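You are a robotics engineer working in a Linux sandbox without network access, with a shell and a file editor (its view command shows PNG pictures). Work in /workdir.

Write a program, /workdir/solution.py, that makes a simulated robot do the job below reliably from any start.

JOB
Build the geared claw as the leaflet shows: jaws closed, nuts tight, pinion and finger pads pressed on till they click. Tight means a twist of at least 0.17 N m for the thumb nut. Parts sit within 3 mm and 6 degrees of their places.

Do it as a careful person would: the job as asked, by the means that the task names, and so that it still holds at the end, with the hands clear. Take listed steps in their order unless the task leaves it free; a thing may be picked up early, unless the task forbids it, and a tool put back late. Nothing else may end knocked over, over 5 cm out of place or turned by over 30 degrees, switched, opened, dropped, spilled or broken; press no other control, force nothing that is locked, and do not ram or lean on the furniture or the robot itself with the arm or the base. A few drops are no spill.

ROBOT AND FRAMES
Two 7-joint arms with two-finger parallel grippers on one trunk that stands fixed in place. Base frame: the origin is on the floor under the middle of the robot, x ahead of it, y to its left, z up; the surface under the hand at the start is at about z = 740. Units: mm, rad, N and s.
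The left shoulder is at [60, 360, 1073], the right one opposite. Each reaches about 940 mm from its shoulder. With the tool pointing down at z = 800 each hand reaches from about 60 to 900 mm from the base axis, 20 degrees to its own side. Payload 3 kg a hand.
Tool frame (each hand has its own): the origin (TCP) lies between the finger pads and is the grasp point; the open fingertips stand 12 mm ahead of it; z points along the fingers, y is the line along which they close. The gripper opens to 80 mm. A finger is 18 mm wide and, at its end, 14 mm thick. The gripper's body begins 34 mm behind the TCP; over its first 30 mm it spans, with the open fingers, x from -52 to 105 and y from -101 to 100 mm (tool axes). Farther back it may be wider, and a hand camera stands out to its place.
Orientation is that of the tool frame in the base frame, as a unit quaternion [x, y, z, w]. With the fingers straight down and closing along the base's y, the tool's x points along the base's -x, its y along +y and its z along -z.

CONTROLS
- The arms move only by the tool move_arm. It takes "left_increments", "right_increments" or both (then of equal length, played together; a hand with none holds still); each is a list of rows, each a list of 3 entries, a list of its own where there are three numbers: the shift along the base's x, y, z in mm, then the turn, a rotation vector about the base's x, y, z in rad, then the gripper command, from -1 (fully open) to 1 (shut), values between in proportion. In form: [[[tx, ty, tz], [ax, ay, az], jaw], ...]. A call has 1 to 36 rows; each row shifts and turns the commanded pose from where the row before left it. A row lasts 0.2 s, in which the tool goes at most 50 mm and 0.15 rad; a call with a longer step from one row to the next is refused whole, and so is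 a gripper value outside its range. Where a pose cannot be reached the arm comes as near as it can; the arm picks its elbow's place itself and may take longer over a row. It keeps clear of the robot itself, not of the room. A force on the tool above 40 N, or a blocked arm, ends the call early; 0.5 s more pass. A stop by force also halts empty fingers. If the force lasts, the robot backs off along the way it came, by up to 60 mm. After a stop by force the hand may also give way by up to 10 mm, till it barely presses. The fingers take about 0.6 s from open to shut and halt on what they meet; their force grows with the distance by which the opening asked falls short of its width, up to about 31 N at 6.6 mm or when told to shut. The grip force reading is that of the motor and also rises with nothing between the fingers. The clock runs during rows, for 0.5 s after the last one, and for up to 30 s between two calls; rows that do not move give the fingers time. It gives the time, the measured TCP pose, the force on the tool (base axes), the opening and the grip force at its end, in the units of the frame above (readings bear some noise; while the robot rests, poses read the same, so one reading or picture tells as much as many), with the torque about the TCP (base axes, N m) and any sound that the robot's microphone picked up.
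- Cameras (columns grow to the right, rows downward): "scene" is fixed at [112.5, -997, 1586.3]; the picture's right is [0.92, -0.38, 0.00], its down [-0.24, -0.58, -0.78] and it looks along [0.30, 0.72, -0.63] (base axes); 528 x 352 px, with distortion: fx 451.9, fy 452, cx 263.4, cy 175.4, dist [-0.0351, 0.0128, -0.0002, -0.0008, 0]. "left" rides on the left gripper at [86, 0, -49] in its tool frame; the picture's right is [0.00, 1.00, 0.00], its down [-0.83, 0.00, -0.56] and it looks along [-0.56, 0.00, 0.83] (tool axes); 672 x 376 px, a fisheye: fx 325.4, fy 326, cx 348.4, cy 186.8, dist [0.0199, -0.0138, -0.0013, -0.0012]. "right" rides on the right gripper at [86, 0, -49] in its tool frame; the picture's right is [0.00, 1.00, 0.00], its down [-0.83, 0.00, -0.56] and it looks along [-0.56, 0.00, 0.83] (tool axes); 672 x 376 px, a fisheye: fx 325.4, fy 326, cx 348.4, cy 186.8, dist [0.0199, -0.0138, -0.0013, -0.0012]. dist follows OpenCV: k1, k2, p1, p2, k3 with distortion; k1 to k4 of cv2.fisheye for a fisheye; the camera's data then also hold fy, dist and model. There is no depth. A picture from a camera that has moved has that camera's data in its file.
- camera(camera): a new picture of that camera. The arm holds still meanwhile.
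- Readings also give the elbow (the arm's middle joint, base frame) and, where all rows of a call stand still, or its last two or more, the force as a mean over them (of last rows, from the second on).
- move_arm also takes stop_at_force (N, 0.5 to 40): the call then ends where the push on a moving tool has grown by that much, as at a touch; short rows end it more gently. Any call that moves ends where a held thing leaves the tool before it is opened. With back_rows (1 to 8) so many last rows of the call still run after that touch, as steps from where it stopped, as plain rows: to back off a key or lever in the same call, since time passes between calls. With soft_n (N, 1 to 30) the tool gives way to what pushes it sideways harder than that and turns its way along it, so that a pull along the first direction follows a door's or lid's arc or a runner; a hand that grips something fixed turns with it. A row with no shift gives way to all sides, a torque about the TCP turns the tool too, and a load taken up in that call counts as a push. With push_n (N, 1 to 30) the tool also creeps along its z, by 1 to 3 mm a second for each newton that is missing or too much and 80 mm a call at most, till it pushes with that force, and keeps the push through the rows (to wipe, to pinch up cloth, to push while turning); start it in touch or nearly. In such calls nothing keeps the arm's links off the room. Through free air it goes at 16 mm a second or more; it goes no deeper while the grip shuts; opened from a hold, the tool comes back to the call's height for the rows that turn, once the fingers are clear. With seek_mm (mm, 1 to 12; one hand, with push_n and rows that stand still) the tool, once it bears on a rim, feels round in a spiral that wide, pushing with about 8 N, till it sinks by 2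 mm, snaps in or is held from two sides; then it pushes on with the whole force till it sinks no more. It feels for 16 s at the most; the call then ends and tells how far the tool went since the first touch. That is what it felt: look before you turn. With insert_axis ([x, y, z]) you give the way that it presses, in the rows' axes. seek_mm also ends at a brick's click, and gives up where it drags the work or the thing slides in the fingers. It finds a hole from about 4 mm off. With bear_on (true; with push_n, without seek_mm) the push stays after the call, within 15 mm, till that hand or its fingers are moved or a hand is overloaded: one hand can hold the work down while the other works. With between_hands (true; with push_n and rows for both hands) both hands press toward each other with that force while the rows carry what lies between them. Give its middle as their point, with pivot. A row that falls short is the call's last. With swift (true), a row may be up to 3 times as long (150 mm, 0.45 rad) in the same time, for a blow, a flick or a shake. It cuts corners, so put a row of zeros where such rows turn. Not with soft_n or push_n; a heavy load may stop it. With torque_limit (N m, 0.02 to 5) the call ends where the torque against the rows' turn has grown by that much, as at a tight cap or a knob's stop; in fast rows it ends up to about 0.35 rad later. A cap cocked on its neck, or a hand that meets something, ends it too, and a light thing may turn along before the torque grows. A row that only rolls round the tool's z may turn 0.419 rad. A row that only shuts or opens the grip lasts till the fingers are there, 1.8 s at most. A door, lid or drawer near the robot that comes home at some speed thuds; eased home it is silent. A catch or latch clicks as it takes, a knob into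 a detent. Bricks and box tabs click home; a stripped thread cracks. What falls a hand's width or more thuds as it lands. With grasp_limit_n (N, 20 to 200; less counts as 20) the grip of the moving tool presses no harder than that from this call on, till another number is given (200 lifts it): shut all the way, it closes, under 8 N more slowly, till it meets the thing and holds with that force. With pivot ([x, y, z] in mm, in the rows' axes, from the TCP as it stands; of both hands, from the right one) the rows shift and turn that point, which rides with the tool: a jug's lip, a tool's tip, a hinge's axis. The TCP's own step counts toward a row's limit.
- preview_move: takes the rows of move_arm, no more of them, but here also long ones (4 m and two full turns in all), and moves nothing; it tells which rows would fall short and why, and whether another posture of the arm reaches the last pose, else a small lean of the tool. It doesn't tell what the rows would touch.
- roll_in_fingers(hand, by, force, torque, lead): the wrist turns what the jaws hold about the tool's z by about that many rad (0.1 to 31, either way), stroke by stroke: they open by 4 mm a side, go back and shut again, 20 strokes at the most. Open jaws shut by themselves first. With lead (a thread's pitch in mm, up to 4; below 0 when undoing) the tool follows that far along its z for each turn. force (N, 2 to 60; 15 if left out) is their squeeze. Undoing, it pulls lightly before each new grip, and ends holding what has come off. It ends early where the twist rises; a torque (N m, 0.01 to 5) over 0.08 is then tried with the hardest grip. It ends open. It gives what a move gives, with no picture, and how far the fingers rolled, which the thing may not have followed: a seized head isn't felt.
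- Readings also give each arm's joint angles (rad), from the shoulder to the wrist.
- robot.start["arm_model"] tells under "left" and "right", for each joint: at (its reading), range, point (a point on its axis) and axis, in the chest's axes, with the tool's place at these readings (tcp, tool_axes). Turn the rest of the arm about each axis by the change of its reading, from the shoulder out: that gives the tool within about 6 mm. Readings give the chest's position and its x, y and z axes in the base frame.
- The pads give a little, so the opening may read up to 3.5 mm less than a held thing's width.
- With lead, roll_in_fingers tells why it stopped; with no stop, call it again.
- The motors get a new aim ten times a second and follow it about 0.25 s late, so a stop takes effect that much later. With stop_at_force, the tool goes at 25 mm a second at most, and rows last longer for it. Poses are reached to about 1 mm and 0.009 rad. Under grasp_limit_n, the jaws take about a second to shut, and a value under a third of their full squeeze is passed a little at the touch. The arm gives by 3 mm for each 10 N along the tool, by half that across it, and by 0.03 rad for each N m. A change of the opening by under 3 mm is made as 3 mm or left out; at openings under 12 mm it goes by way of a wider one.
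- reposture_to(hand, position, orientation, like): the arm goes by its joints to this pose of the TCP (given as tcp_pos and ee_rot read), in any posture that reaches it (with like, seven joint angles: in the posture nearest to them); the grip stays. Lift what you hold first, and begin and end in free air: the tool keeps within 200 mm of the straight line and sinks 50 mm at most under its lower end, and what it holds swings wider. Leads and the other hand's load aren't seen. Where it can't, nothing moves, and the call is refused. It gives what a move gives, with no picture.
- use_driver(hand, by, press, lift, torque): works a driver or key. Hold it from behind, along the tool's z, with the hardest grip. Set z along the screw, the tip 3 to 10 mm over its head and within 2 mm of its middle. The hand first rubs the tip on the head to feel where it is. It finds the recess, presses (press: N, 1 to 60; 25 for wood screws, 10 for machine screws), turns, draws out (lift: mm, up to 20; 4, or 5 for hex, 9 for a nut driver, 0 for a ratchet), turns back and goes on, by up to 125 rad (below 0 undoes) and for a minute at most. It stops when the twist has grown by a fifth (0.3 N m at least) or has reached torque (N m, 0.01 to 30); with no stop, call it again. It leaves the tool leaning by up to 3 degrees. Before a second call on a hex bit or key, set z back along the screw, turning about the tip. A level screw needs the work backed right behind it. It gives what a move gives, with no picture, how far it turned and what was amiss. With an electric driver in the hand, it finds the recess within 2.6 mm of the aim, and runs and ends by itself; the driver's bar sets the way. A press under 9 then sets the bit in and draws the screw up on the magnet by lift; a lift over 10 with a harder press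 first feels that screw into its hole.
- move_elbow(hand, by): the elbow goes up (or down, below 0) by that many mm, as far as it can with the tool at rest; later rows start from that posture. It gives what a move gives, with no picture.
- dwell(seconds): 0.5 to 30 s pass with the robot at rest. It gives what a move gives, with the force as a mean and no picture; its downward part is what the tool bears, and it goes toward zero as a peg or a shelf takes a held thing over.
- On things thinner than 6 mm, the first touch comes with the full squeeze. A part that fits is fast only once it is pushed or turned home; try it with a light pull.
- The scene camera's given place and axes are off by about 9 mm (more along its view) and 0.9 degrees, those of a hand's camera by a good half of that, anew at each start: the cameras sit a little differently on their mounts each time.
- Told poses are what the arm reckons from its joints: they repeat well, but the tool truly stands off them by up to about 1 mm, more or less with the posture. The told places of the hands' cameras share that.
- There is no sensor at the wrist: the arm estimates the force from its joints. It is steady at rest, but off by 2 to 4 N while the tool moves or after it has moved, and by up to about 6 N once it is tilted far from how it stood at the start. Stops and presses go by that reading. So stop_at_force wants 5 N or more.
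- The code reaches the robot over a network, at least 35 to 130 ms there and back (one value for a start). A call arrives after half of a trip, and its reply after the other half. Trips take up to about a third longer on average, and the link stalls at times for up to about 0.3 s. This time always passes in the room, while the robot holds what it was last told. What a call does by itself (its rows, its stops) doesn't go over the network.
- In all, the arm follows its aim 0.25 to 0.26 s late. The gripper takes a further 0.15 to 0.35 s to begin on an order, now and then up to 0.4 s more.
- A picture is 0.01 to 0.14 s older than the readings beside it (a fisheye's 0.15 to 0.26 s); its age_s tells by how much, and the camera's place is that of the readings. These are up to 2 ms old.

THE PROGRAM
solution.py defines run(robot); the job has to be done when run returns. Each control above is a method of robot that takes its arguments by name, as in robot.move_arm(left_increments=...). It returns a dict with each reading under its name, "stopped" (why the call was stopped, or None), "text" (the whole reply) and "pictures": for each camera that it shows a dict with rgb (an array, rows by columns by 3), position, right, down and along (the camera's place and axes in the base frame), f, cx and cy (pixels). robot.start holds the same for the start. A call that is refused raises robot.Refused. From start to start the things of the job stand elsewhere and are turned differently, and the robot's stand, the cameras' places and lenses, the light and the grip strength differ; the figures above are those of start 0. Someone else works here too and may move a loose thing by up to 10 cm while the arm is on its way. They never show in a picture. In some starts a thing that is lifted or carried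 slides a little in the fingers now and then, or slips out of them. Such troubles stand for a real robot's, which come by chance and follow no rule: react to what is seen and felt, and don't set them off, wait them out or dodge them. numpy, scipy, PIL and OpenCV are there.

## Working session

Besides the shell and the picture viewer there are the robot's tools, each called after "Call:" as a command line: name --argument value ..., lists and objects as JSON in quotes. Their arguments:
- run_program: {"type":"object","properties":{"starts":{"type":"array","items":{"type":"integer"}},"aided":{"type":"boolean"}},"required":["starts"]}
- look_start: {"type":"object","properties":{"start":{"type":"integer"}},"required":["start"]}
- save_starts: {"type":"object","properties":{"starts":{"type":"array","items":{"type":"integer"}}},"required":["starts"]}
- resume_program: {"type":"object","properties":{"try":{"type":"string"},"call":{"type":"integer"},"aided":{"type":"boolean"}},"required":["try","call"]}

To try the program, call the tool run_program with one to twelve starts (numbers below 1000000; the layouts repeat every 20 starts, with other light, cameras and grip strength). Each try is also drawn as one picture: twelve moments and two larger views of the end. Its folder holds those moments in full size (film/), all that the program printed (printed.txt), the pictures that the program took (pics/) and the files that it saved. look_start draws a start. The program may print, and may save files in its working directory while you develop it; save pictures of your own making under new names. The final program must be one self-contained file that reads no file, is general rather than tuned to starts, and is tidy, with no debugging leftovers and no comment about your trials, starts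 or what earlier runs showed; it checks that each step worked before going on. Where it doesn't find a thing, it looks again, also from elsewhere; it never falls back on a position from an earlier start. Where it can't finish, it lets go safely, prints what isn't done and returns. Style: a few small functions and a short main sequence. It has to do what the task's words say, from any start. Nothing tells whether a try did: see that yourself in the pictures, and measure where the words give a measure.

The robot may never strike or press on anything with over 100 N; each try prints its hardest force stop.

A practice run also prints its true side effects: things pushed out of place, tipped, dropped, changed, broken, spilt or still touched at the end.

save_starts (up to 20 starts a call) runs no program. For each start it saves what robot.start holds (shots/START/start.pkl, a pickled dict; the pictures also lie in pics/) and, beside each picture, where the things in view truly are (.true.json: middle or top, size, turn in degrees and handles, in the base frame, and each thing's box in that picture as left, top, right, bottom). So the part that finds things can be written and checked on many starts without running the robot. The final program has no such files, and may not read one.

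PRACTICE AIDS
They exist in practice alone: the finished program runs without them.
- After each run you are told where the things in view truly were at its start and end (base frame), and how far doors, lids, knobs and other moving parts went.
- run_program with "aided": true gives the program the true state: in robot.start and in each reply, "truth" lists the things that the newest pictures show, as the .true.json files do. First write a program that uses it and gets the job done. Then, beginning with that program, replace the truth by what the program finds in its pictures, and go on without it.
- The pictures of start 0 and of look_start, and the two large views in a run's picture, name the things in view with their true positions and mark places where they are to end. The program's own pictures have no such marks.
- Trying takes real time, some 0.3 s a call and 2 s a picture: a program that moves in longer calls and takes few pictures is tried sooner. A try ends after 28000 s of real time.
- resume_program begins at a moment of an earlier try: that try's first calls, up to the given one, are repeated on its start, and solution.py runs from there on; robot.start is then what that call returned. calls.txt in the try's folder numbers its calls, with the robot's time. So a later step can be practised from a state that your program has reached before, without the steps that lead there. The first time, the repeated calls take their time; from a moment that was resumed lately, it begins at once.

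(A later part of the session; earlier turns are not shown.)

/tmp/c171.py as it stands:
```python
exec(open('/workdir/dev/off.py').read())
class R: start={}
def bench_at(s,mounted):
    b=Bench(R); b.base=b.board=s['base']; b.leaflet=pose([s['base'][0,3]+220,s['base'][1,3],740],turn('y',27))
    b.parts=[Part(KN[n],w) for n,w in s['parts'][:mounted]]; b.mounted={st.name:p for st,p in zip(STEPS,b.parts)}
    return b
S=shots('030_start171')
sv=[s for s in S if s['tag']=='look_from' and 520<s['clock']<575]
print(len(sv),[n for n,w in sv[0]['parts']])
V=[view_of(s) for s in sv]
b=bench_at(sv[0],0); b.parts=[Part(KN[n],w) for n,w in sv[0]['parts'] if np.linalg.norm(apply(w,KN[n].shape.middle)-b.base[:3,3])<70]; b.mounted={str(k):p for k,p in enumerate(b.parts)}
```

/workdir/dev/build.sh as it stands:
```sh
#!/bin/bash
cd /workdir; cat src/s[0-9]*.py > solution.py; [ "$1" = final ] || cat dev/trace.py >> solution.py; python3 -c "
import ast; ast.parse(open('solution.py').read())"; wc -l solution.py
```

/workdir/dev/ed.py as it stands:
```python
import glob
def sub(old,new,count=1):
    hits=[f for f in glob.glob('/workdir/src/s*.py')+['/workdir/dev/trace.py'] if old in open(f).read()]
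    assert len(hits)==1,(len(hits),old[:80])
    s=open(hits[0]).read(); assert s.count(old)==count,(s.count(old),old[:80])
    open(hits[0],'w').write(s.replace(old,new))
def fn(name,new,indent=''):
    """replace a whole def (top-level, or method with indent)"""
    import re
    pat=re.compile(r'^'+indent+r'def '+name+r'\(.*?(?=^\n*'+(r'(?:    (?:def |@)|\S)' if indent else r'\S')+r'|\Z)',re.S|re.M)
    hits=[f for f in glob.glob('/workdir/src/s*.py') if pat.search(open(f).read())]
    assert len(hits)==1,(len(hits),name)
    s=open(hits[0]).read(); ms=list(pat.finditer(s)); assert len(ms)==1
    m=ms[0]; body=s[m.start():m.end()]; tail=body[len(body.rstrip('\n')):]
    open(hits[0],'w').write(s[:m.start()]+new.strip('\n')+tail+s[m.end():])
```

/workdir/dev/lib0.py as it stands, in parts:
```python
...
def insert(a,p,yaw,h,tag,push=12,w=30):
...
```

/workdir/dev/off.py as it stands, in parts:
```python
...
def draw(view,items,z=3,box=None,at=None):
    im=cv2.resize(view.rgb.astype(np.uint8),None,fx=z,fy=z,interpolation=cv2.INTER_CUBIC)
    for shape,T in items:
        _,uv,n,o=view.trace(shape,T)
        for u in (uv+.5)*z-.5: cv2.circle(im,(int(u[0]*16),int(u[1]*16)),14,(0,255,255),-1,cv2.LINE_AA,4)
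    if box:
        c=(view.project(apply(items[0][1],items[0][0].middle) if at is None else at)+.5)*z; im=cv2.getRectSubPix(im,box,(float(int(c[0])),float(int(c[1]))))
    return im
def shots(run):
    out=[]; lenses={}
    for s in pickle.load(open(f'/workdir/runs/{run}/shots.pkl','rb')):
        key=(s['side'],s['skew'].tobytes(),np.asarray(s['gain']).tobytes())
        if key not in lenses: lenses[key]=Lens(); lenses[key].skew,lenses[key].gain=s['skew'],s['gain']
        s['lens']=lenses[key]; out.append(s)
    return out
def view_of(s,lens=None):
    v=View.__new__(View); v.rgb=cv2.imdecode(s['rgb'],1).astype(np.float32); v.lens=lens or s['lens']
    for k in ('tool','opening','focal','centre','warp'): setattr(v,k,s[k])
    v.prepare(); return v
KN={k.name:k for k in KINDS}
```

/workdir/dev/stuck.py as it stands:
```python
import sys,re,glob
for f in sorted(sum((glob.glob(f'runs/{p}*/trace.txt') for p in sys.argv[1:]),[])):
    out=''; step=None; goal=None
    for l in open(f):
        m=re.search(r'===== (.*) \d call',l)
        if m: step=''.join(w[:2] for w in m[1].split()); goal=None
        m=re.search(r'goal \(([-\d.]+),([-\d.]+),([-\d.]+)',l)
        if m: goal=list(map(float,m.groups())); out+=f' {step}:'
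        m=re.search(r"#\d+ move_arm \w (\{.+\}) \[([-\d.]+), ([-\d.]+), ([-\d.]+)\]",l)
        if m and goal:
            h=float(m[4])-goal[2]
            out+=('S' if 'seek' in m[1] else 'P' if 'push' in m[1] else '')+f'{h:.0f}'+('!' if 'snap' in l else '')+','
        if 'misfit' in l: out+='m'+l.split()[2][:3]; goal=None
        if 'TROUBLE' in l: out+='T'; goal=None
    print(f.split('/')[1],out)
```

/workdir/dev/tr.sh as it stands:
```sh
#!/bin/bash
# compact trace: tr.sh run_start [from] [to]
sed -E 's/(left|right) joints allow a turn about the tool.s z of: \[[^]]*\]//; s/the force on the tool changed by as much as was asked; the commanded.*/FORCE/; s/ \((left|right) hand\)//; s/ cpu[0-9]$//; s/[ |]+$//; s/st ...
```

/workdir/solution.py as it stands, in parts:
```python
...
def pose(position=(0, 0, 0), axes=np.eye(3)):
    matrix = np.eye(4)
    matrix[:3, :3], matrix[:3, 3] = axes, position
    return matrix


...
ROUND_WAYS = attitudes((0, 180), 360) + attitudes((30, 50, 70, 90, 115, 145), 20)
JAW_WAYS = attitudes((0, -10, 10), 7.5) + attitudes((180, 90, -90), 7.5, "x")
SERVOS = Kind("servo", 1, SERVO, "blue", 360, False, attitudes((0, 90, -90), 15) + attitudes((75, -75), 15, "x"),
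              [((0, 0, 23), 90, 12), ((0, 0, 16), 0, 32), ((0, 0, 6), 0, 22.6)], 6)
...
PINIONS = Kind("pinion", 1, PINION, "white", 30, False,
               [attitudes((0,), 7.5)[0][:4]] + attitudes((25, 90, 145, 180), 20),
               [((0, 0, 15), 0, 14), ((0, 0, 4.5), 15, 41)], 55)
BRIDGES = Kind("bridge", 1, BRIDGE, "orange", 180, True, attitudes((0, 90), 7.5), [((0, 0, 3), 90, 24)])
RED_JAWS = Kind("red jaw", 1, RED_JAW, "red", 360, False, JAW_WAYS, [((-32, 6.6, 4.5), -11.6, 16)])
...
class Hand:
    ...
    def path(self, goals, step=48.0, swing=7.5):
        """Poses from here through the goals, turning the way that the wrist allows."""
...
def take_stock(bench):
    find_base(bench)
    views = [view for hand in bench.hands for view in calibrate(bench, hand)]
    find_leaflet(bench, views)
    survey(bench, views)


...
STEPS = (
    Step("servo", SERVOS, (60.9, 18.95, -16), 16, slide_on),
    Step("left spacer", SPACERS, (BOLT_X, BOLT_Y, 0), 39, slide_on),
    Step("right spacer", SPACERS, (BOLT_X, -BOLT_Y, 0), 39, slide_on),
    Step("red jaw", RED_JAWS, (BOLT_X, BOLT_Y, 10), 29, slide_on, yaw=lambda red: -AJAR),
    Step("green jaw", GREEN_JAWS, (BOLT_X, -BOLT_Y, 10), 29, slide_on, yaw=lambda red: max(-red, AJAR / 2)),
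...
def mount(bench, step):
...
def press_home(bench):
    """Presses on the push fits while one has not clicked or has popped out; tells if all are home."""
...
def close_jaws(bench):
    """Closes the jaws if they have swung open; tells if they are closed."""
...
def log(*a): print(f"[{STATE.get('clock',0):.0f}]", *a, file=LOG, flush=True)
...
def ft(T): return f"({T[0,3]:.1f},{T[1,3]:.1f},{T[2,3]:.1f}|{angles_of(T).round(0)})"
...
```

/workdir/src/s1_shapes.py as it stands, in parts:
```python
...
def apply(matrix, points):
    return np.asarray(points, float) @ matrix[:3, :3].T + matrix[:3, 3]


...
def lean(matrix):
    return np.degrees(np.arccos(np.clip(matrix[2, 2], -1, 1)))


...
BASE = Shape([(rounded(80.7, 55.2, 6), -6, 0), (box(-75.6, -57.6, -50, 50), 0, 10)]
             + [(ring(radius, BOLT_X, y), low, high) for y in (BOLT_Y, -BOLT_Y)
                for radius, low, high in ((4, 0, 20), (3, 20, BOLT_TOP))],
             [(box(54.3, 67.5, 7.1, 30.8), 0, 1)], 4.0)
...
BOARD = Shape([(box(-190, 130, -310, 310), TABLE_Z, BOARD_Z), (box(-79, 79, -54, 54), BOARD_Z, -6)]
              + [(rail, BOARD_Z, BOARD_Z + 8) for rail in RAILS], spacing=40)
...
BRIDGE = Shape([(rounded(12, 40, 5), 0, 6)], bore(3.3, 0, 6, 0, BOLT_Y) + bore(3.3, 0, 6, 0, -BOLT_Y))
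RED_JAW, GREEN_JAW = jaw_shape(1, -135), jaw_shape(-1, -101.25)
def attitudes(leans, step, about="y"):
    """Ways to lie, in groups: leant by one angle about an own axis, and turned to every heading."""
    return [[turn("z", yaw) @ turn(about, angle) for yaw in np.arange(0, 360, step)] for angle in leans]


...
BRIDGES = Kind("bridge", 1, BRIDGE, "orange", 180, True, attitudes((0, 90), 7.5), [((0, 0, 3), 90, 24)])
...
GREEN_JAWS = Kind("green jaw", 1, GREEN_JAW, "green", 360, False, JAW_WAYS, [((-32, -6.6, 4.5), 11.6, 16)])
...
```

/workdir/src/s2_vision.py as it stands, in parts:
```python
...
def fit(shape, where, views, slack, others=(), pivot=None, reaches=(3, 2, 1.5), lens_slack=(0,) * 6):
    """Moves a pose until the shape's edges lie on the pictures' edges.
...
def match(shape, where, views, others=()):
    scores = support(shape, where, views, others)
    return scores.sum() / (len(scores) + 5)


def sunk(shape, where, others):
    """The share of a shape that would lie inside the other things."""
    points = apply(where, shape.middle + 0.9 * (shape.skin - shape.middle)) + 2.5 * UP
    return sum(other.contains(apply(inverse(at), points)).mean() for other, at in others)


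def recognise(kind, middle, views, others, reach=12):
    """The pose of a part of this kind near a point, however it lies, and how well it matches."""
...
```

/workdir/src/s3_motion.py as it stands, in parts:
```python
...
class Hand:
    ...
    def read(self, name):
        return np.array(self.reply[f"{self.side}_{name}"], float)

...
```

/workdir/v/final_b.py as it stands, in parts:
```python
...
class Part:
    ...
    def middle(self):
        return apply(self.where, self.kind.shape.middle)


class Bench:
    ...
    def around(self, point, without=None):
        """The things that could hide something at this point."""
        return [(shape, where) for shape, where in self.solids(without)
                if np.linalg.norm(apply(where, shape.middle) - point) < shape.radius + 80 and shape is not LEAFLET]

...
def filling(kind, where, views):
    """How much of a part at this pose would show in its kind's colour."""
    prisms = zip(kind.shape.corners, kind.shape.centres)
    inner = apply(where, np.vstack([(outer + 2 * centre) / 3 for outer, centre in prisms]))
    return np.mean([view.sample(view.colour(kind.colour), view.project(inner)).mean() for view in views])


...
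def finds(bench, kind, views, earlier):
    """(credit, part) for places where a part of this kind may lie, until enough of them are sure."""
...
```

View /workdir/v/a.png

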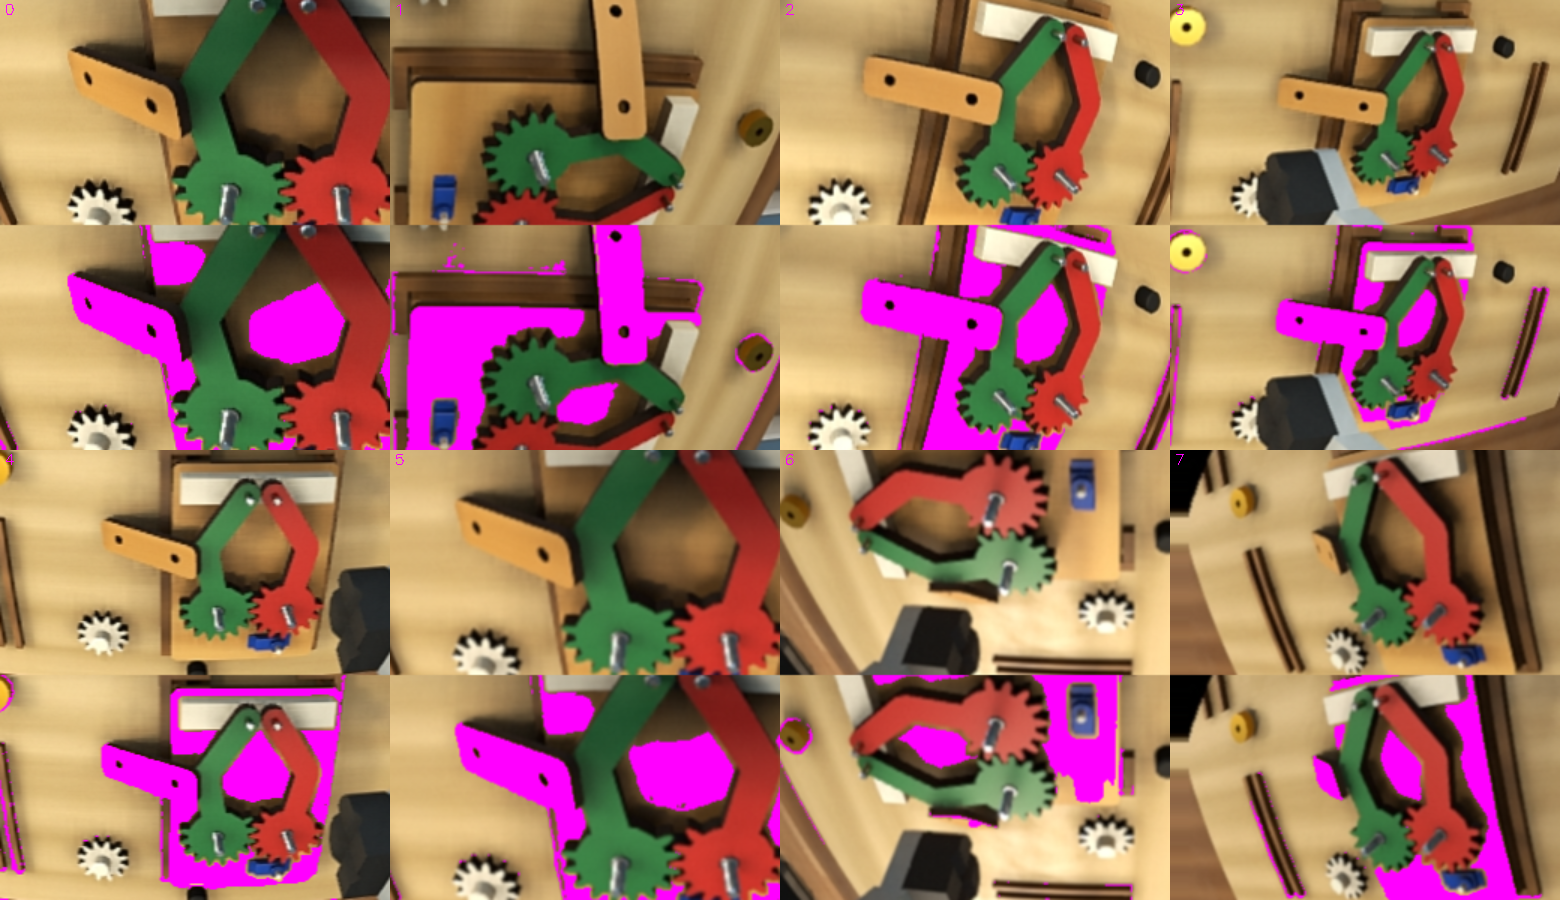

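```bash
cd /workdir; cat dev/inject.py; echo ------; cat dev/drops.py | head -30; cat > /tmp/t.py <<'E'
exec(open('/tmp/c171.py').read())
BRIDGES.ways=attitudes((0, 90, 45), 7.5) + attitudes((18, 36, 55), 7.5, "x")
t=time.time()
for sc,p in finds(b,BRIDGES,V,[]): print(round(sc,2),p.middle.round(0),round(lean(p.where)),round(sunk(BRIDGE,p.where,b.around(p.middle)),2))
print(time.time()-t)
E
python3 /tmp/t.py
```

```text
# ======== development: practise recovery ========
DICE = np.random.default_rng(os.getpid())
_attempt = attempt
def attempt(b, s, f):
    STATE['drop'] = f == 0 and DICE.random() < (0.55 if s.kind.period else 0.15)
    STATE['soft'] = False
    return _attempt(b, s, f)
_play = Hand.play
def play(self, poses, **o):
    if self.load and STATE.get('drop') and not o and len(poses) > 6 and DICE.random() < 0.6:
        STATE['drop'] = False; k = int(DICE.integers(2, len(poses) - 1))
        _play(self, poses[:k]); log('INJECTED DROP at', ft(self.tool))
        self.robot.move_arm(**{f"{self.side}_increments": [[[0, 0, 0], [0, 0, 0], 1 - (self.width + 8) / 40]] * 3})
        return _play(self, [self.tool] * 6)
    if STATE.get('soft') and o.get('push_n', 0) >= 16 and 'seek_mm' not in o and self.load and self.load[0].kind in (PADS, PINIONS):
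        o['push_n'] = 6
    return _play(self, poses, **o)
Hand.play = play
------
src=open('/workdir/dev/plans.py').read().split("if __name__")[0]; exec(src)
from scipy.optimize import minimize
def settle(b,part,xy,rng,R1=None):
    sh=part.kind.shape; H=b.relief(0,part); pts=sh.skin-sh.middle
    com=np.average(sh.centres,axis=0,weights=[cv2.contourArea(o.astype(np.float32))*(h-l) for o,l,h in sh.prisms])-sh.middle
    R0=turn('z',rng.uniform(0,360))@(turn('y',rng.normal(0,15)) if rng.random()<0.6 else Rotation.random(random_state=rng.integers(1e9)).as_matrix())
    if R1 is not None: R0=R1
    def ev(v):
        R=Rotation.from_rotvec(np.radians([v[0],v[1],0])).as_matrix()@R0; p=pts@R.T+[xy[0],xy[1],0]
        z=(H.at(p)-p[:,2]).max(); return z+(R@com)[2],R,z
    v=np.zeros(2); f=ev(v)[0]
    for step in [4]*150+[1]*100+[.3]*60:
        w=v+rng.normal(0,step,2); g=ev(w)[0]
        if g<f: v,f=w,g
    _,R,z=ev(v); T=pose(np.r_[xy,z]-R@sh.middle,R)
    if abs(wrap(lean(T),180))<3: T=levelled(sh,T)
    return plainest(part.kind,T)
def case(seed):
    rng=np.random.default_rng(seed); b=bench_of(int(rng.integers(20))); k=int(rng.integers(11))
    for i,step in enumerate(STEPS[:k+1]):
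        seat=seat_of(b,step)
        if not b.loose(step.kind): b.parts.append(Part(step.kind,seat))
        part=min(b.loose(step.kind), key=lambda part: np.linalg.norm(part.middle - seat[:3, 3]))
        if i<k: part.where=seat; b.mounted[step.name]=part
    u=rng.random()**1.5; part.where=settle(b,part,((1-u)*part.middle+u*seat[:3,3])[:2]+rng.normal(0,18,2),rng)
    return b,part,seat,step
RES=[]; _rp=rescue_plans
def rescue_plans(b,part,j):
    C={tuple(np.round(T.ravel(),2)):c for c,T,w in pinches(part)}
    for p in _rp(b,part,j): RES.append(C.get(tuple(np.round((part.where@p.hold).ravel(),2)),-1)); yield p
10 ['red jaw', 'green jaw', 'servo', 'pinion', 'bridge', 'thumb nut', 'thumb nut', 'spacer', 'spacer', 'finger pad', 'finger pad']
-0.02 [532. -74. 793.] 0 0.24
0.82 [ 548. -141.  779.] 36 0.0
59.89097213745117
```

```bash
cd /workdir; cat > /tmp/e.py <<'E'
import sys; sys.path.insert(0,'/workdir/dev')
from ed import *
sub('''JAW_WAYS = attitudes((0, -10, 10), 7.5) + attitudes((180, 90, -90), 7.5, "x")
''','''JAW_WAYS = attitudes((0, -10, 10, -26, 26, -44, 44), 7.5) + attitudes((30, -30, 90, -90, 180), 7.5, "x")
BRIDGE_WAYS = attitudes((0, 90, 25, 55), 7.5) + attitudes((18, 36, 55), 7.5, "x")
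''')
sub('''180, True, attitudes((0, 90), 7.5), [''','''180, True, BRIDGE_WAYS, [''')
E
python3 /tmp/e.py; cat > dev/inject2.py <<'E'

# ======== development: practise recovery of the large parts over the claw ========
DICE = np.random.default_rng(os.getpid() + int(time.time()))
_attempt = attempt
def attempt(b, s, f):
    STATE['drop'] = s.name not in STATE.setdefault('dropped', set()) and s.kind in DROP_KINDS and DICE.random() < DROP_P
    return _attempt(b, s, f)
_play = Hand.play
def play(self, poses, **o):
    b = STATE.get('bench')
    if self.load and STATE.get('drop') and not o and len(poses) > 6 and np.hypot(*(poses[-1] - b.base)[:2, 3]) < 90 and np.hypot(*(poses[-1] - poses[0])[:2, 3]) > 60:
        STATE['drop'] = False; STATE['dropped'].add(STATE['step'])
        fine = [a + u * (c - a) for a, c in zip(poses, poses[1:]) for u in (0.25, 0.5, 0.75, 1)]
        far = DICE.uniform(5, 110)
        k = next((i for i, p in enumerate(fine) if np.hypot(*(p - poses[-1])[:2, 3]) < far), len(fine) - 1)
        last = pose(fine[k][:3, 3], poses[k // 4 + 1][:3, :3])
        _play(self, poses[:k // 4 + 1] + [last]); log('INJECTED DROP at', ft(self.tool))
        self.robot.move_arm(**{f"{self.side}_increments": [[[0, 0, 0], [0, 0, 0], 1 - (self.width + 8) / 40]] * 3})
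        return _play(self, [self.tool] * 6)
    return _play(self, poses, **o)
Hand.play = play
def build(bench):
    take_stock(bench)
    for step in STEPS[:LAST]:
        if step.kind in (BRIDGES, PINIONS):
            close_jaws(bench)
        mount(bench, step)
        press_home(bench)
E
dev/build.sh; cat dev/inject2.py >> solution.py; echo "DROP_KINDS, DROP_P, LAST = (RED_JAWS, GREEN_JAWS, BRIDGES), 0.9, 6" >> solution.py
```

```text
1660 solution.py
```

Call:
run_program --starts '[171,160,162,163,168,172]' --aided true

```text
start 171: the program ran to its end; ended at 2056 s after 546 calls; force stops 0; side effects: none; picture: runs/031_start171/film.png
truly, at the start (base frame, mm): micro servo middle [670.0, 17.0, 770.0], turned 175.0 degrees; bridge plate middle [455.0, -290.0, 765.0], turned -90.0 degrees; red jaw middle [596.0, 120.0, 771.0], turned -90.0 degrees; nylon spacer middle [716.0, 147.0, 750.0], turned -85.0 degrees; green jaw middle [596.0, -260.0, 771.0], turned -90.0 degrees; nylon spacer middle [507.0, 214.0, 759.0], turned -145.0 degrees; white pinion middle [640.0, -180.0, 764.0], turned -90.0 degrees; thumb nut middle [498.0, -249.0, 760.0], turned 46.0 degrees; finger pad middle [681.0, -104.0, 761.0], turned 139.0 degrees; thumb nut middle [417.0, -88.0, 760.0], turned -152.0 degrees; finger pad middle [520.0, 49.0, 761.0], turned -156.0 degrees; claw base middle [570.0, -70.0, 786.0], turned -90.0 degrees; claw project board middle [540.0, -70.0, 751.0], turned -90.0 degrees
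truly, at the end (base frame, mm): micro servo middle [632.0, -54.0, 778.0], turned -90.0 degrees; bridge plate middle [590.0, -73.0, 801.0], turned -90.0 degrees; red jaw middle [556.0, -49.0, 798.0], turned -89.0 degrees; nylon spacer middle [590.0, -49.0, 783.0], turned 1.0 degrees; green jaw middle [556.0, -96.0, 798.0], turned -91.0 degrees; white pinion middle [641.0, -183.0, 764.0], turned -89.0 degrees; thumb nut middle [498.0, -250.0, 760.0], turned 46.0 degrees; finger pad middle [681.0, -106.0, 761.0], turned 138.0 degrees; thumb nut middle [417.0, -89.0, 760.0], turned -153.0 degrees; finger pad middle [520.0, 48.0, 761.0], turned -156.0 degrees
red jaw: it has slipped out of the fingers
red jaw: the grip on the red jaw is not right
red jaw: it has slipped out of the fingers
red jaw: the grip on the red jaw is not right
red jaw: it does not sit right
green jaw: it has slipped out of the fingers
bridge: it has slipped out of the fingers
The claw is built.

start 160: the program ran to its end; ended at 1264 s after 398 calls; force stops 0; side effects: none; picture: runs/031_start160/film.png
truly, at the start (base frame, mm): micro servo middle [508.0, 9.0, 770.0], turned 103.0 degrees; bridge plate middle [355.0, -340.0, 765.0], turned -90.0 degrees; red jaw middle [496.0, 70.0, 771.0], turned -90.0 degrees; nylon spacer middle [305.0, 36.0, 759.0], turned -141.0 degrees; green jaw middle [496.0, -310.0, 771.0], turned -90.0 degrees; nylon spacer middle [354.0, 170.0, 759.0], turned -56.0 degrees; white pinion middle [540.0, -230.0, 764.0], turned -90.0 degrees; thumb nut middle [264.0, -208.0, 746.0], turned 109.0 degrees; finger pad middle [429.0, 17.0, 761.0], turned -142.0 degrees; thumb nut middle [311.0, -100.0, 760.0], turned 11.0 degrees; finger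 pad middle [390.0, -5.0, 761.0], turned 90.0 degrees; orange t-shirt middle [912.0, 301.0, 1085.0], its own corners (two of the hem, then the upper outer ends) [[885.0, 343.0, 1051.0], [922.0, 304.0, 1051.0], [888.0, 192.0, 1051.0], [878.0, 270.0, 1051.0]], the middle of its top edge [897.0, 279.0, 1120.0], 16% lying open; claw base middle [470.0, -120.0, 786.0], turned -90.0 degrees; claw project board middle [440.0, -120.0, 751.0], turned -90.0 degrees; geared claw leaflet middle [775.0, -108.0, 873.0], turned -73.0 degrees
truly, at the end (base frame, mm): micro servo middle [531.0, -100.0, 778.0], turned -89.0 degrees; bridge plate middle [489.0, -119.0, 801.0], turned -89.0 degrees; red jaw middle [455.0, -96.0, 798.0], turned -90.0 degrees; nylon spacer middle [489.0, -95.0, 783.0], turned -141.0 degrees; green jaw middle [455.0, -143.0, 798.0], turned -91.0 degrees; white pinion middle [539.0, -229.0, 764.0], turned -91.0 degrees; thumb nut middle [264.0, -208.0, 746.0], turned 109.0 degrees; finger pad middle [429.0, 17.0, 761.0], turned -142.0 degrees; thumb nut middle [311.0, -100.0, 760.0], turned 11.0 degrees; finger pad middle [390.0, -5.0, 761.0], turned 90.0 degrees
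red jaw: it has slipped out of the fingers
red jaw: it does not sit right
green jaw: it has slipped out of the fingers
bridge: it has slipped out of the fingers
The claw is built.

start 162: the program ran to its end; ended at 1015 s after 348 calls; force stops 0; side effects: none; picture: runs/031_start162/film.png
truly, at the start (base frame, mm): micro servo middle [495.0, 149.0, 770.0], turned -101.0 degrees; bridge plate middle [355.0, -190.0, 765.0], turned -90.0 degrees; red jaw middle [496.0, 220.0, 771.0], turned -90.0 degrees; nylon spacer middle [403.0, 276.0, 759.0], turned 69.0 degrees; green jaw middle [496.0, -160.0, 771.0], turned -90.0 degrees; nylon spacer middle [524.0, 272.0, 759.0], turned 3.0 degrees; white pinion middle [325.0, -70.0, 764.0], turned -21.0 degrees; thumb nut middle [610.0, -144.0, 751.0], turned -179.0 degrees; finger pad middle [460.0, 145.0, 761.0], turned 90.0 degrees; thumb nut middle [441.0, -232.0, 760.0], turned -175.0 degrees; finger pad middle [390.0, 145.0, 761.0], turned 90.0 degrees; purple t-shirt middle [918.0, -300.0, 1085.0], its own corners (two of the hem, then the upper outer ends) [[969.0, -311.0, 1052.0], [963.0, -274.0, 1051.0], [891.0, -241.0, 1051.0], [924.0, -411.0, 1057.0]], the middle of its top edge [870.0, -313.0, 1051.0], 17% lying open; geared claw leaflet middle [769.0, -26.0, 873.0], turned -101.0 degrees; orange t-shirt middle [912.0, 451.0, 1085.0], its own corners (two of the hem, then the upper outer ends) [[885.0, 493.0, 1051.0], [922.0, 454.0, 1051.0], [888.0, 342.0, 1051.0], [878.0, 420.0, 1051.0]], the middle of its top edge [897.0, 429.0, 1120.0], 16% lying open; claw base middle [470.0, 30.0, 786.0], turned -90.0 degrees; claw project board middle [440.0, 30.0, 751.0], turned -90.0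 degrees
truly, at the end (base frame, mm): micro servo middle [532.0, 50.0, 778.0], turned -90.0 degrees; bridge plate middle [490.0, 30.0, 801.0], turned -90.0 degrees; red jaw middle [456.0, 54.0, 798.0], turned -90.0 degrees; green jaw middle [456.0, 7.0, 798.0], turned -91.0 degrees; white pinion middle [325.0, -70.0, 764.0], turned -21.0 degrees; thumb nut middle [610.0, -144.0, 751.0], turned -178.0 degrees; finger pad middle [460.0, 145.0, 761.0], turned 90.0 degrees; thumb nut middle [441.0, -232.0, 760.0], turned -175.0 degrees; finger pad middle [390.0, 145.0, 761.0], turned 90.0 degrees
red jaw: it has slipped out of the fingers
green jaw: it has slipped out of the fingers
bridge: it has slipped out of the fingers
The claw is built.

start 163: the program ran to its end; ended at 1587 s after 452 calls; force stops 0; side effects: none; picture: runs/031_start163/film.png
truly, at the start (base frame, mm): micro servo middle [781.0, 12.0, 770.0], turned 90.0 degrees; bridge plate middle [555.0, -240.0, 765.0], turned -90.0 degrees; red jaw middle [696.0, 170.0, 771.0], turned -90.0 degrees; nylon spacer middle [457.0, -9.0, 745.0], turned 39.0 degrees; green jaw middle [696.0, -210.0, 771.0], turned -90.0 degrees; nylon spacer middle [554.0, 320.0, 745.0], turned 172.0 degrees; white pinion middle [740.0, -130.0, 764.0], turned -90.0 degrees; thumb nut middle [466.0, -146.0, 752.0], turned -94.0 degrees; finger pad middle [660.0, 95.0, 761.0], turned 90.0 degrees; thumb nut middle [470.0, -207.0, 750.0], turned -96.0 degrees; finger pad middle [696.0, 101.0, 761.0], turned -167.0 degrees; claw base middle [670.0, -20.0, 786.0], turned -90.0 degrees; claw project board middle [640.0, -20.0, 751.0], turned -90.0 degrees; geared claw leaflet middle [930.0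, -74.0, 873.0], turned -90.0 degrees
truly, at the end (base frame, mm): micro servo middle [732.0, 0.0, 778.0], turned -90.0 degrees; bridge plate middle [690.0, -19.0, 801.0], turned -90.0 degrees; red jaw middle [655.0, 5.0, 798.0], turned -89.0 degrees; green jaw middle [655.0, -42.0, 798.0], turned -91.0 degrees; white pinion middle [752.0, -130.0, 764.0], turned -92.0 degrees; thumb nut middle [466.0, -146.0, 752.0], turned -94.0 degrees; finger pad middle [660.0, 95.0, 761.0], turned 90.0 degrees; thumb nut middle [470.0, -207.0, 750.0], turned -97.0 degrees; finger pad middle [696.0, 101.0, 761.0], turned -167.0 degrees
red jaw: it has slipped out of the fingers
red jaw: the red jaw is not where it was
green jaw: it has slipped out of the fingers
green jaw: it does not sit right
bridge: it has slipped out of the fingers
The claw is built.

start 168: the program ran to its end; ended at 1098 s after 363 calls; force stops 0; side effects: none; picture: runs/031_start168/film.png
truly, at the start (base frame, mm): micro servo middle [479.0, 133.0, 770.0], turned -138.0 degrees; bridge plate middle [405.0, -190.0, 765.0], turned -90.0 degrees; red jaw middle [546.0, 220.0, 771.0], turned -90.0 degrees; nylon spacer middle [680.0, 168.0, 745.0], turned -163.0 degrees; green jaw middle [546.0, -160.0, 771.0], turned -90.0 degrees; nylon spacer middle [552.0, 288.0, 759.0], turned 176.0 degrees; white pinion middle [590.0, -80.0, 764.0], turned -90.0 degrees; thumb nut middle [644.0, 55.0, 760.0], turned 129.0 degrees; finger pad middle [625.0, -24.0, 761.0], turned -26.0 degrees; thumb nut middle [321.0, 3.0, 750.0], turned -67.0 degrees; finger pad middle [453.0, 179.0, 761.0], turned 96.0 degrees; claw base middle [520.0, 30.0, 786.0], turned -90.0 degrees; claw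 project board middle [490.0, 30.0, 751.0], turned -90.0 degrees; geared claw leaflet middle [823.0, -22.0, 873.0], turned -100.0 degrees; orange t-shirt middle [962.0, 451.0, 1085.0], its own corners (two of the hem, then the upper outer ends) [[935.0, 493.0, 1051.0], [972.0, 454.0, 1051.0], [938.0, 342.0, 1051.0], [928.0, 420.0, 1051.0]], the middle of its top edge [947.0, 429.0, 1120.0], 16% lying open
truly, at the end (base frame, mm): micro servo middle [581.0, 50.0, 778.0], turned -90.0 degrees; bridge plate middle [539.0, 32.0, 801.0], turned -90.0 degrees; red jaw middle [505.0, 55.0, 798.0], turned -89.0 degrees; nylon spacer middle [539.0, 55.0, 783.0], turned 137.0 degrees; green jaw middle [505.0, 7.0, 798.0], turned -90.0 degrees; white pinion middle [589.0, -81.0, 764.0], turned -85.0 degrees; thumb nut middle [644.0, 55.0, 760.0], turned 129.0 degrees; finger pad middle [625.0, -24.0, 761.0], turned -26.0 degrees; thumb nut middle [320.0, 3.0, 749.0], turned -67.0 degrees; finger pad middle [453.0, 179.0, 761.0], turned 96.0 degrees
red jaw: it has slipped out of the fingers
green jaw: it has slipped out of the fingers
bridge: it has slipped out of the fingers
bridge: it has slipped out of the fingers
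The claw is built.

start 172: the program ran to its end; ended at 1836 s after 442 calls; force stops 0; side effects: none; picture: runs/031_start172/film.png
truly, at the start (base frame, mm): micro servo middle [562.0, 46.0, 770.0], turned 58.0 degrees; bridge plate middle [405.0, -290.0, 765.0], turned -90.0 degrees; red jaw middle [546.0, 120.0, 771.0], turned -90.0 degrees; nylon spacer middle [458.0, 168.0, 759.0], turned 65.0 degrees; green jaw middle [546.0, -260.0, 771.0], turned -90.0 degrees; nylon spacer middle [538.0, 231.0, 759.0], turned 171.0 degrees; white pinion middle [378.0, -94.0, 764.0], turned 101.0 degrees; thumb nut middle [317.0, -292.0, 752.0], turned -89.0 degrees; finger pad middle [510.0, 45.0, 761.0], turned 90.0 degrees; thumb nut middle [594.0, -323.0, 760.0], turned -85.0 degrees; finger pad middle [619.0, 65.0, 761.0], turned -101.0 degrees; claw base middle [520.0, -70.0, 786.0], turned -90.0 degrees; claw project board middle [490.0, -70.0, 751.0], turned -90.0 degrees; geared claw leaflet middle [801.0, -124.0, 873.0], turned -96.0 degrees
truly, at the end (base frame, mm): micro servo middle [581.0, -50.0, 778.0], turned -90.0 degrees; bridge plate middle [405.0, -290.0, 765.0], turned -90.0 degrees; red jaw middle [504.0, -45.0, 798.0], turned -91.0 degrees; green jaw middle [504.0, -97.0, 800.0], turned -86.0 degrees; white pinion middle [378.0, -94.0, 764.0], turned 101.0 degrees; thumb nut middle [317.0, -292.0, 752.0], turned -89.0 degrees; finger pad middle [510.0, 45.0, 761.0], turned 90.0 degrees; thumb nut middle [594.0, -323.0, 760.0], turned -85.0 degrees; finger pad middle [619.0, 65.0, 761.0], turned -101.0 degrees
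green jaw: it has slipped out of the fingers
green jaw: it has slipped out of the fingers
green jaw: it does not sit right
green jaw: the green jaw is not where it was
green jaw: the green jaw is not where it was
green jaw: the green jaw is not where it was
green jaw: the green jaw is not where it was
green jaw: the green jaw is not where it was
Not finished: the green jaw could not be fitted. Not fitted: green jaw, bridge, left thumb nut, right thumb nut, pinion, red finger pad, green finger pad.
```

```bash
cd /workdir; python3 dev/stuck.py 031 | cut -c1-250; W=190 dev/tr.sh 031_start172 | awk '/===== green jaw 0/,/===== green jaw 5/' | sed -E 's/ (pin|bri|thu|fin|leaflet)\([^)]*\)?//g'
```

```text
031_start160  se:16,16,S0,m0.9 lesp:21,1,1,m0.4 risp:21,21,S1,m0.6T reja:10,10,S1,minfTm1.5m1.5T grja:10,1,m0.5T br:0,m0.9
031_start162  se:0,m1.0 lesp:0,m0.6 risp:21,1,m0.6T reja:0,m0.6T grja:10,10,S0,m0.4T br:0,m0.7
031_start163  se:0,m1.0 lesp:1,m0.5 risp:0,m0.6TT reja:0,m0.5T grja:11,10,S1,minfTm1.7m1.7T br:0,m0.7
031_start168  se:-0,m1.2 lesp:21,0,m0.9 risp:0,m0.7Tm0.7m0.7T grja:10,9,S-1,m0.6TT br:1,m0.9
031_start171  se:0,m1.3 lesp:1,1,m0.9 risp:1,1,m0.9TTTT reja:29,27,27,S-0,minfT reja:28,28,S0,m1.6T grja:1,m0.7T br:0,m0.4
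031_start172  se:17,1,1,m1.2 lesp:3,3,S3,m0.7 risp:0,m0.7 reja:9,6,6,S-1,m0.6TT grja:9,9,S1,minfTTTTTTT
[325] ===== green jaw 0 call 133
[341] examine 2 views (579.9,-259.7,761.9|y0.2,l0.0) q0.70 fill0.86
[341] make_plan right seats=True pick(547.9,-266.4,775.9|[12. -0. -0.]) e0.30 place(508.4,-102.3,802.1|[14. 0. 0.]) e0.42 grip[ 0. -0. 9.5] lean>0
[352] reach_for refit [-0.09 -0. 0.38]
[355] #145 r {} [548.1,-266.7,844.5] F [-0.5,-0.7,0.1] w 0.0 stopped in row 7: the held thing left the tool; the commanded pose is now the measured one
[355] TROUBLE it has slipped out of the fingers
[403] survey gre(579.0,-260.6,762.0|y-0.2,l0.0)
[403] ===== green jaw 1 call 168
[436] #170 reposture_to l {} [402.9,-10.2,992.3] F [-1.6,0.7,0.5] w 79.9
[449] examine 2 views (579.2,-260.3,761.9|y-0.1,l0.0) q0.72 fill0.87
[449] make_plan right seats=True pick(547.2,-266.9,775.9|[11. -0. -0.]) e0.31 place(508.4,-102.3,802.1|[14. 0. 0.]) e0.42 grip[ 0. -0. 9.5] lean>0
[460] reach_for refit [-0.25 0.01 0.45]
[464] pick_up w15.1 held[-32.55 0.03 14.35]
[466] INJECTED DROP at (513.2,-123.0,864.6|[14. 0. -0.])
[469] TROUBLE it has slipped out of the fingers
[517] survey gre(550.3,-137.5,769.1|y-15.0,l34.3) fin
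[517] ===== green jaw 2 call 208
[630] examine 4 views (550.0,-137.6,769.5|y-12.3,l35.3) q0.69 fill0.83 cpu148
[630] make_plan right seats=False pick(488.8,-126.6,791.6|[140. 0. -0.]) e0.46 place(330.0,120.1,771.0|[140. 22. 0.]) e0.24 grip[29.65 -9.12 17.31] lean>26
[668] reach_for refit [ 0.01 -0.14 0.02]
[672] pick_up w17.0 held[ 54.39 -30.9 22.5 ]
[680] #226 r {'saf': 7} [329.2,120.7,771.1] F [-0.5,-0.1,3.1] w 17.0 stopped in row 12: FORCE
[699] examine 2 views (396.5,108.6,753.9|y-10.9,l0.4) q0.67 fill0.76 cpu26
[699] make_plan left seats=True pick(363.9,108.2,767.6|[-179. -0. -0.]) e0.68 place(508.4,-102.3,801.6|[-166. 0. 0.]) e0.52 grip[0. 0. 9.] lean>0
[731] reach_for refit [-0.1 -0.33 -0.01]
[736] pick_up w15.1 held[32.67 -0.03 13.04]
[739] check_load d[-0.02 0.47 -0.59] rot[0. 0.33 0.38] m0.72
[739] follow_claw (522.0,-70.9,778.2|y0.2,l0.0) ser(60.4,19.1,-16.0|y-0.5,l0.0) red(17.9,23.9,10.0|y-2.2,l0.0)
[741] goal (509.0,-102.5,800.8|[-166. -0. -0.]) at (508.9,-102.6,834.6|[-166. -0. 0.])
[744] #244 l {'saf': 7} [508.7,-103.0,810.1] F [-0.8,-0.8,0.7] w 15.1 stopped in row 11: FORCE
[745] #245 l {'saf': 7} [509.6,-102.7,809.5] F [1.6,1.0,0.6] w 15.1 stopped in row 3: FORCE
[754] #246 l {'push_n': 12,'seek_mm': 4} [506.6,-103.1,801.8] F [-0.4,0.4,1.0] w 15.4 the left tool went since the first touch: [-2.9,-0.3,-7.0] | stopped in row 3: it sank and bears again,o
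[754] check_load d[ 0. 0.15 -5.01] rot[ 1.12 3.85 -0.13] m0.39
[767] follow_claw (519.6,-69.7,778.2|y0.3,l0.0) ser(60.6,19.2,-16.0|y-0.3,l0.0) red(18.5,24.1,10.0|y-1.4,l0.0)
[767] misfit inf
[767] TROUBLE it does not sit right
[824] survey gre(538.1,-93.0,793.0|y4.0,l10.4)
[824] ===== green jaw 3 call 277
[939] TROUBLE the green jaw is not where it was
[1018] survey gre(538.1,-92.9,792.8|y4.1,l10.5)
[1018] ===== green jaw 4 call 309
[1133] TROUBLE the green jaw is not where it was
[1212] survey
[1212] ===== green jaw 5 call 341
```

```bash
cd /workdir; cat > /tmp/c172.py <<'E'
exec(open('/workdir/dev/off.py').read())
S=shots('031_start172')
ex=[s for s in S if s['tag']=='examine' and 824<s['clock']<1140]
E
cat > /tmp/t.py <<'E'
exec(open('/tmp/c172.py').read())
print([t for t in ex[0]['truth'] if 'green' in t['name']])
ims=[]
for k in (0,4):
    vs=[view_of(s) for s in ex[k:k+4]]; s=ex[k]
    parts=[(KN[n].shape,w) for n,w in s['parts'] if n!='green jaw']; g=[w for n,w in s['parts'] if n=='green jaw'][0]
    mid=apply(g,GREEN_JAW.middle)
    others=[(BOARD,s['base']),(BASE,s['base'])]+[(sh,w) for sh,w in parts if np.linalg.norm(apply(w,sh.middle)-mid)<sh.radius+80]
    g2=fit(GREEN_JAW,g,vs,(3,3,3,12,12,12),others)
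    print('survey pose refit',g2[:3,3],lean(g2),match(GREEN_JAW,g2,vs,others),sunk(GREEN_JAW,g2,others),[round(sunk(GREEN_JAW,g2,[o]),2) for o in others])
    if k==0:
        w,q=recognise(GREEN_JAWS,mid,vs,others); print(w[:3,3],round(lean(w),1),round(q,2),filling(GREEN_JAWS,w,vs))
        ims+=[draw(v,[(GREEN_JAW,w)],z=1.5,box=(420,330)) for v in vs]
sheet(ims,4,'/workdir/v/a.png',[str(int(s['clock'])) for s in ex])
E
python3 /tmp/t.py
```

```text
[{'name': 'green jaw', 'centre': [504.0, -97.0, 800.0], 'size': [52.0, 120.0, 19.0], 'yaw': -86.0, 'tilt': 10, 'foot_top_z': [783.0, 817.0]}]
survey pose refit [538.21 -93.02 792.82] 10.3837769903071 0.6789641819536714 0.0026109660574412533 [np.float64(0.0), np.float64(0.0), np.float64(0.0), np.float64(0.0), np.float64(0.0), np.float64(0.0)]
[539.12 -94.13 794.5 ] 0.0 0.18 0.7410501
survey pose refit [538.28 -93.06 792.86] 10.41890869228857 0.6740278201638746 0.0026109660574412533 [np.float64(0.0), np.float64(0.0), np.float64(0.0), np.float64(0.0), np.float64(0.0), np.float64(0.0)]
```

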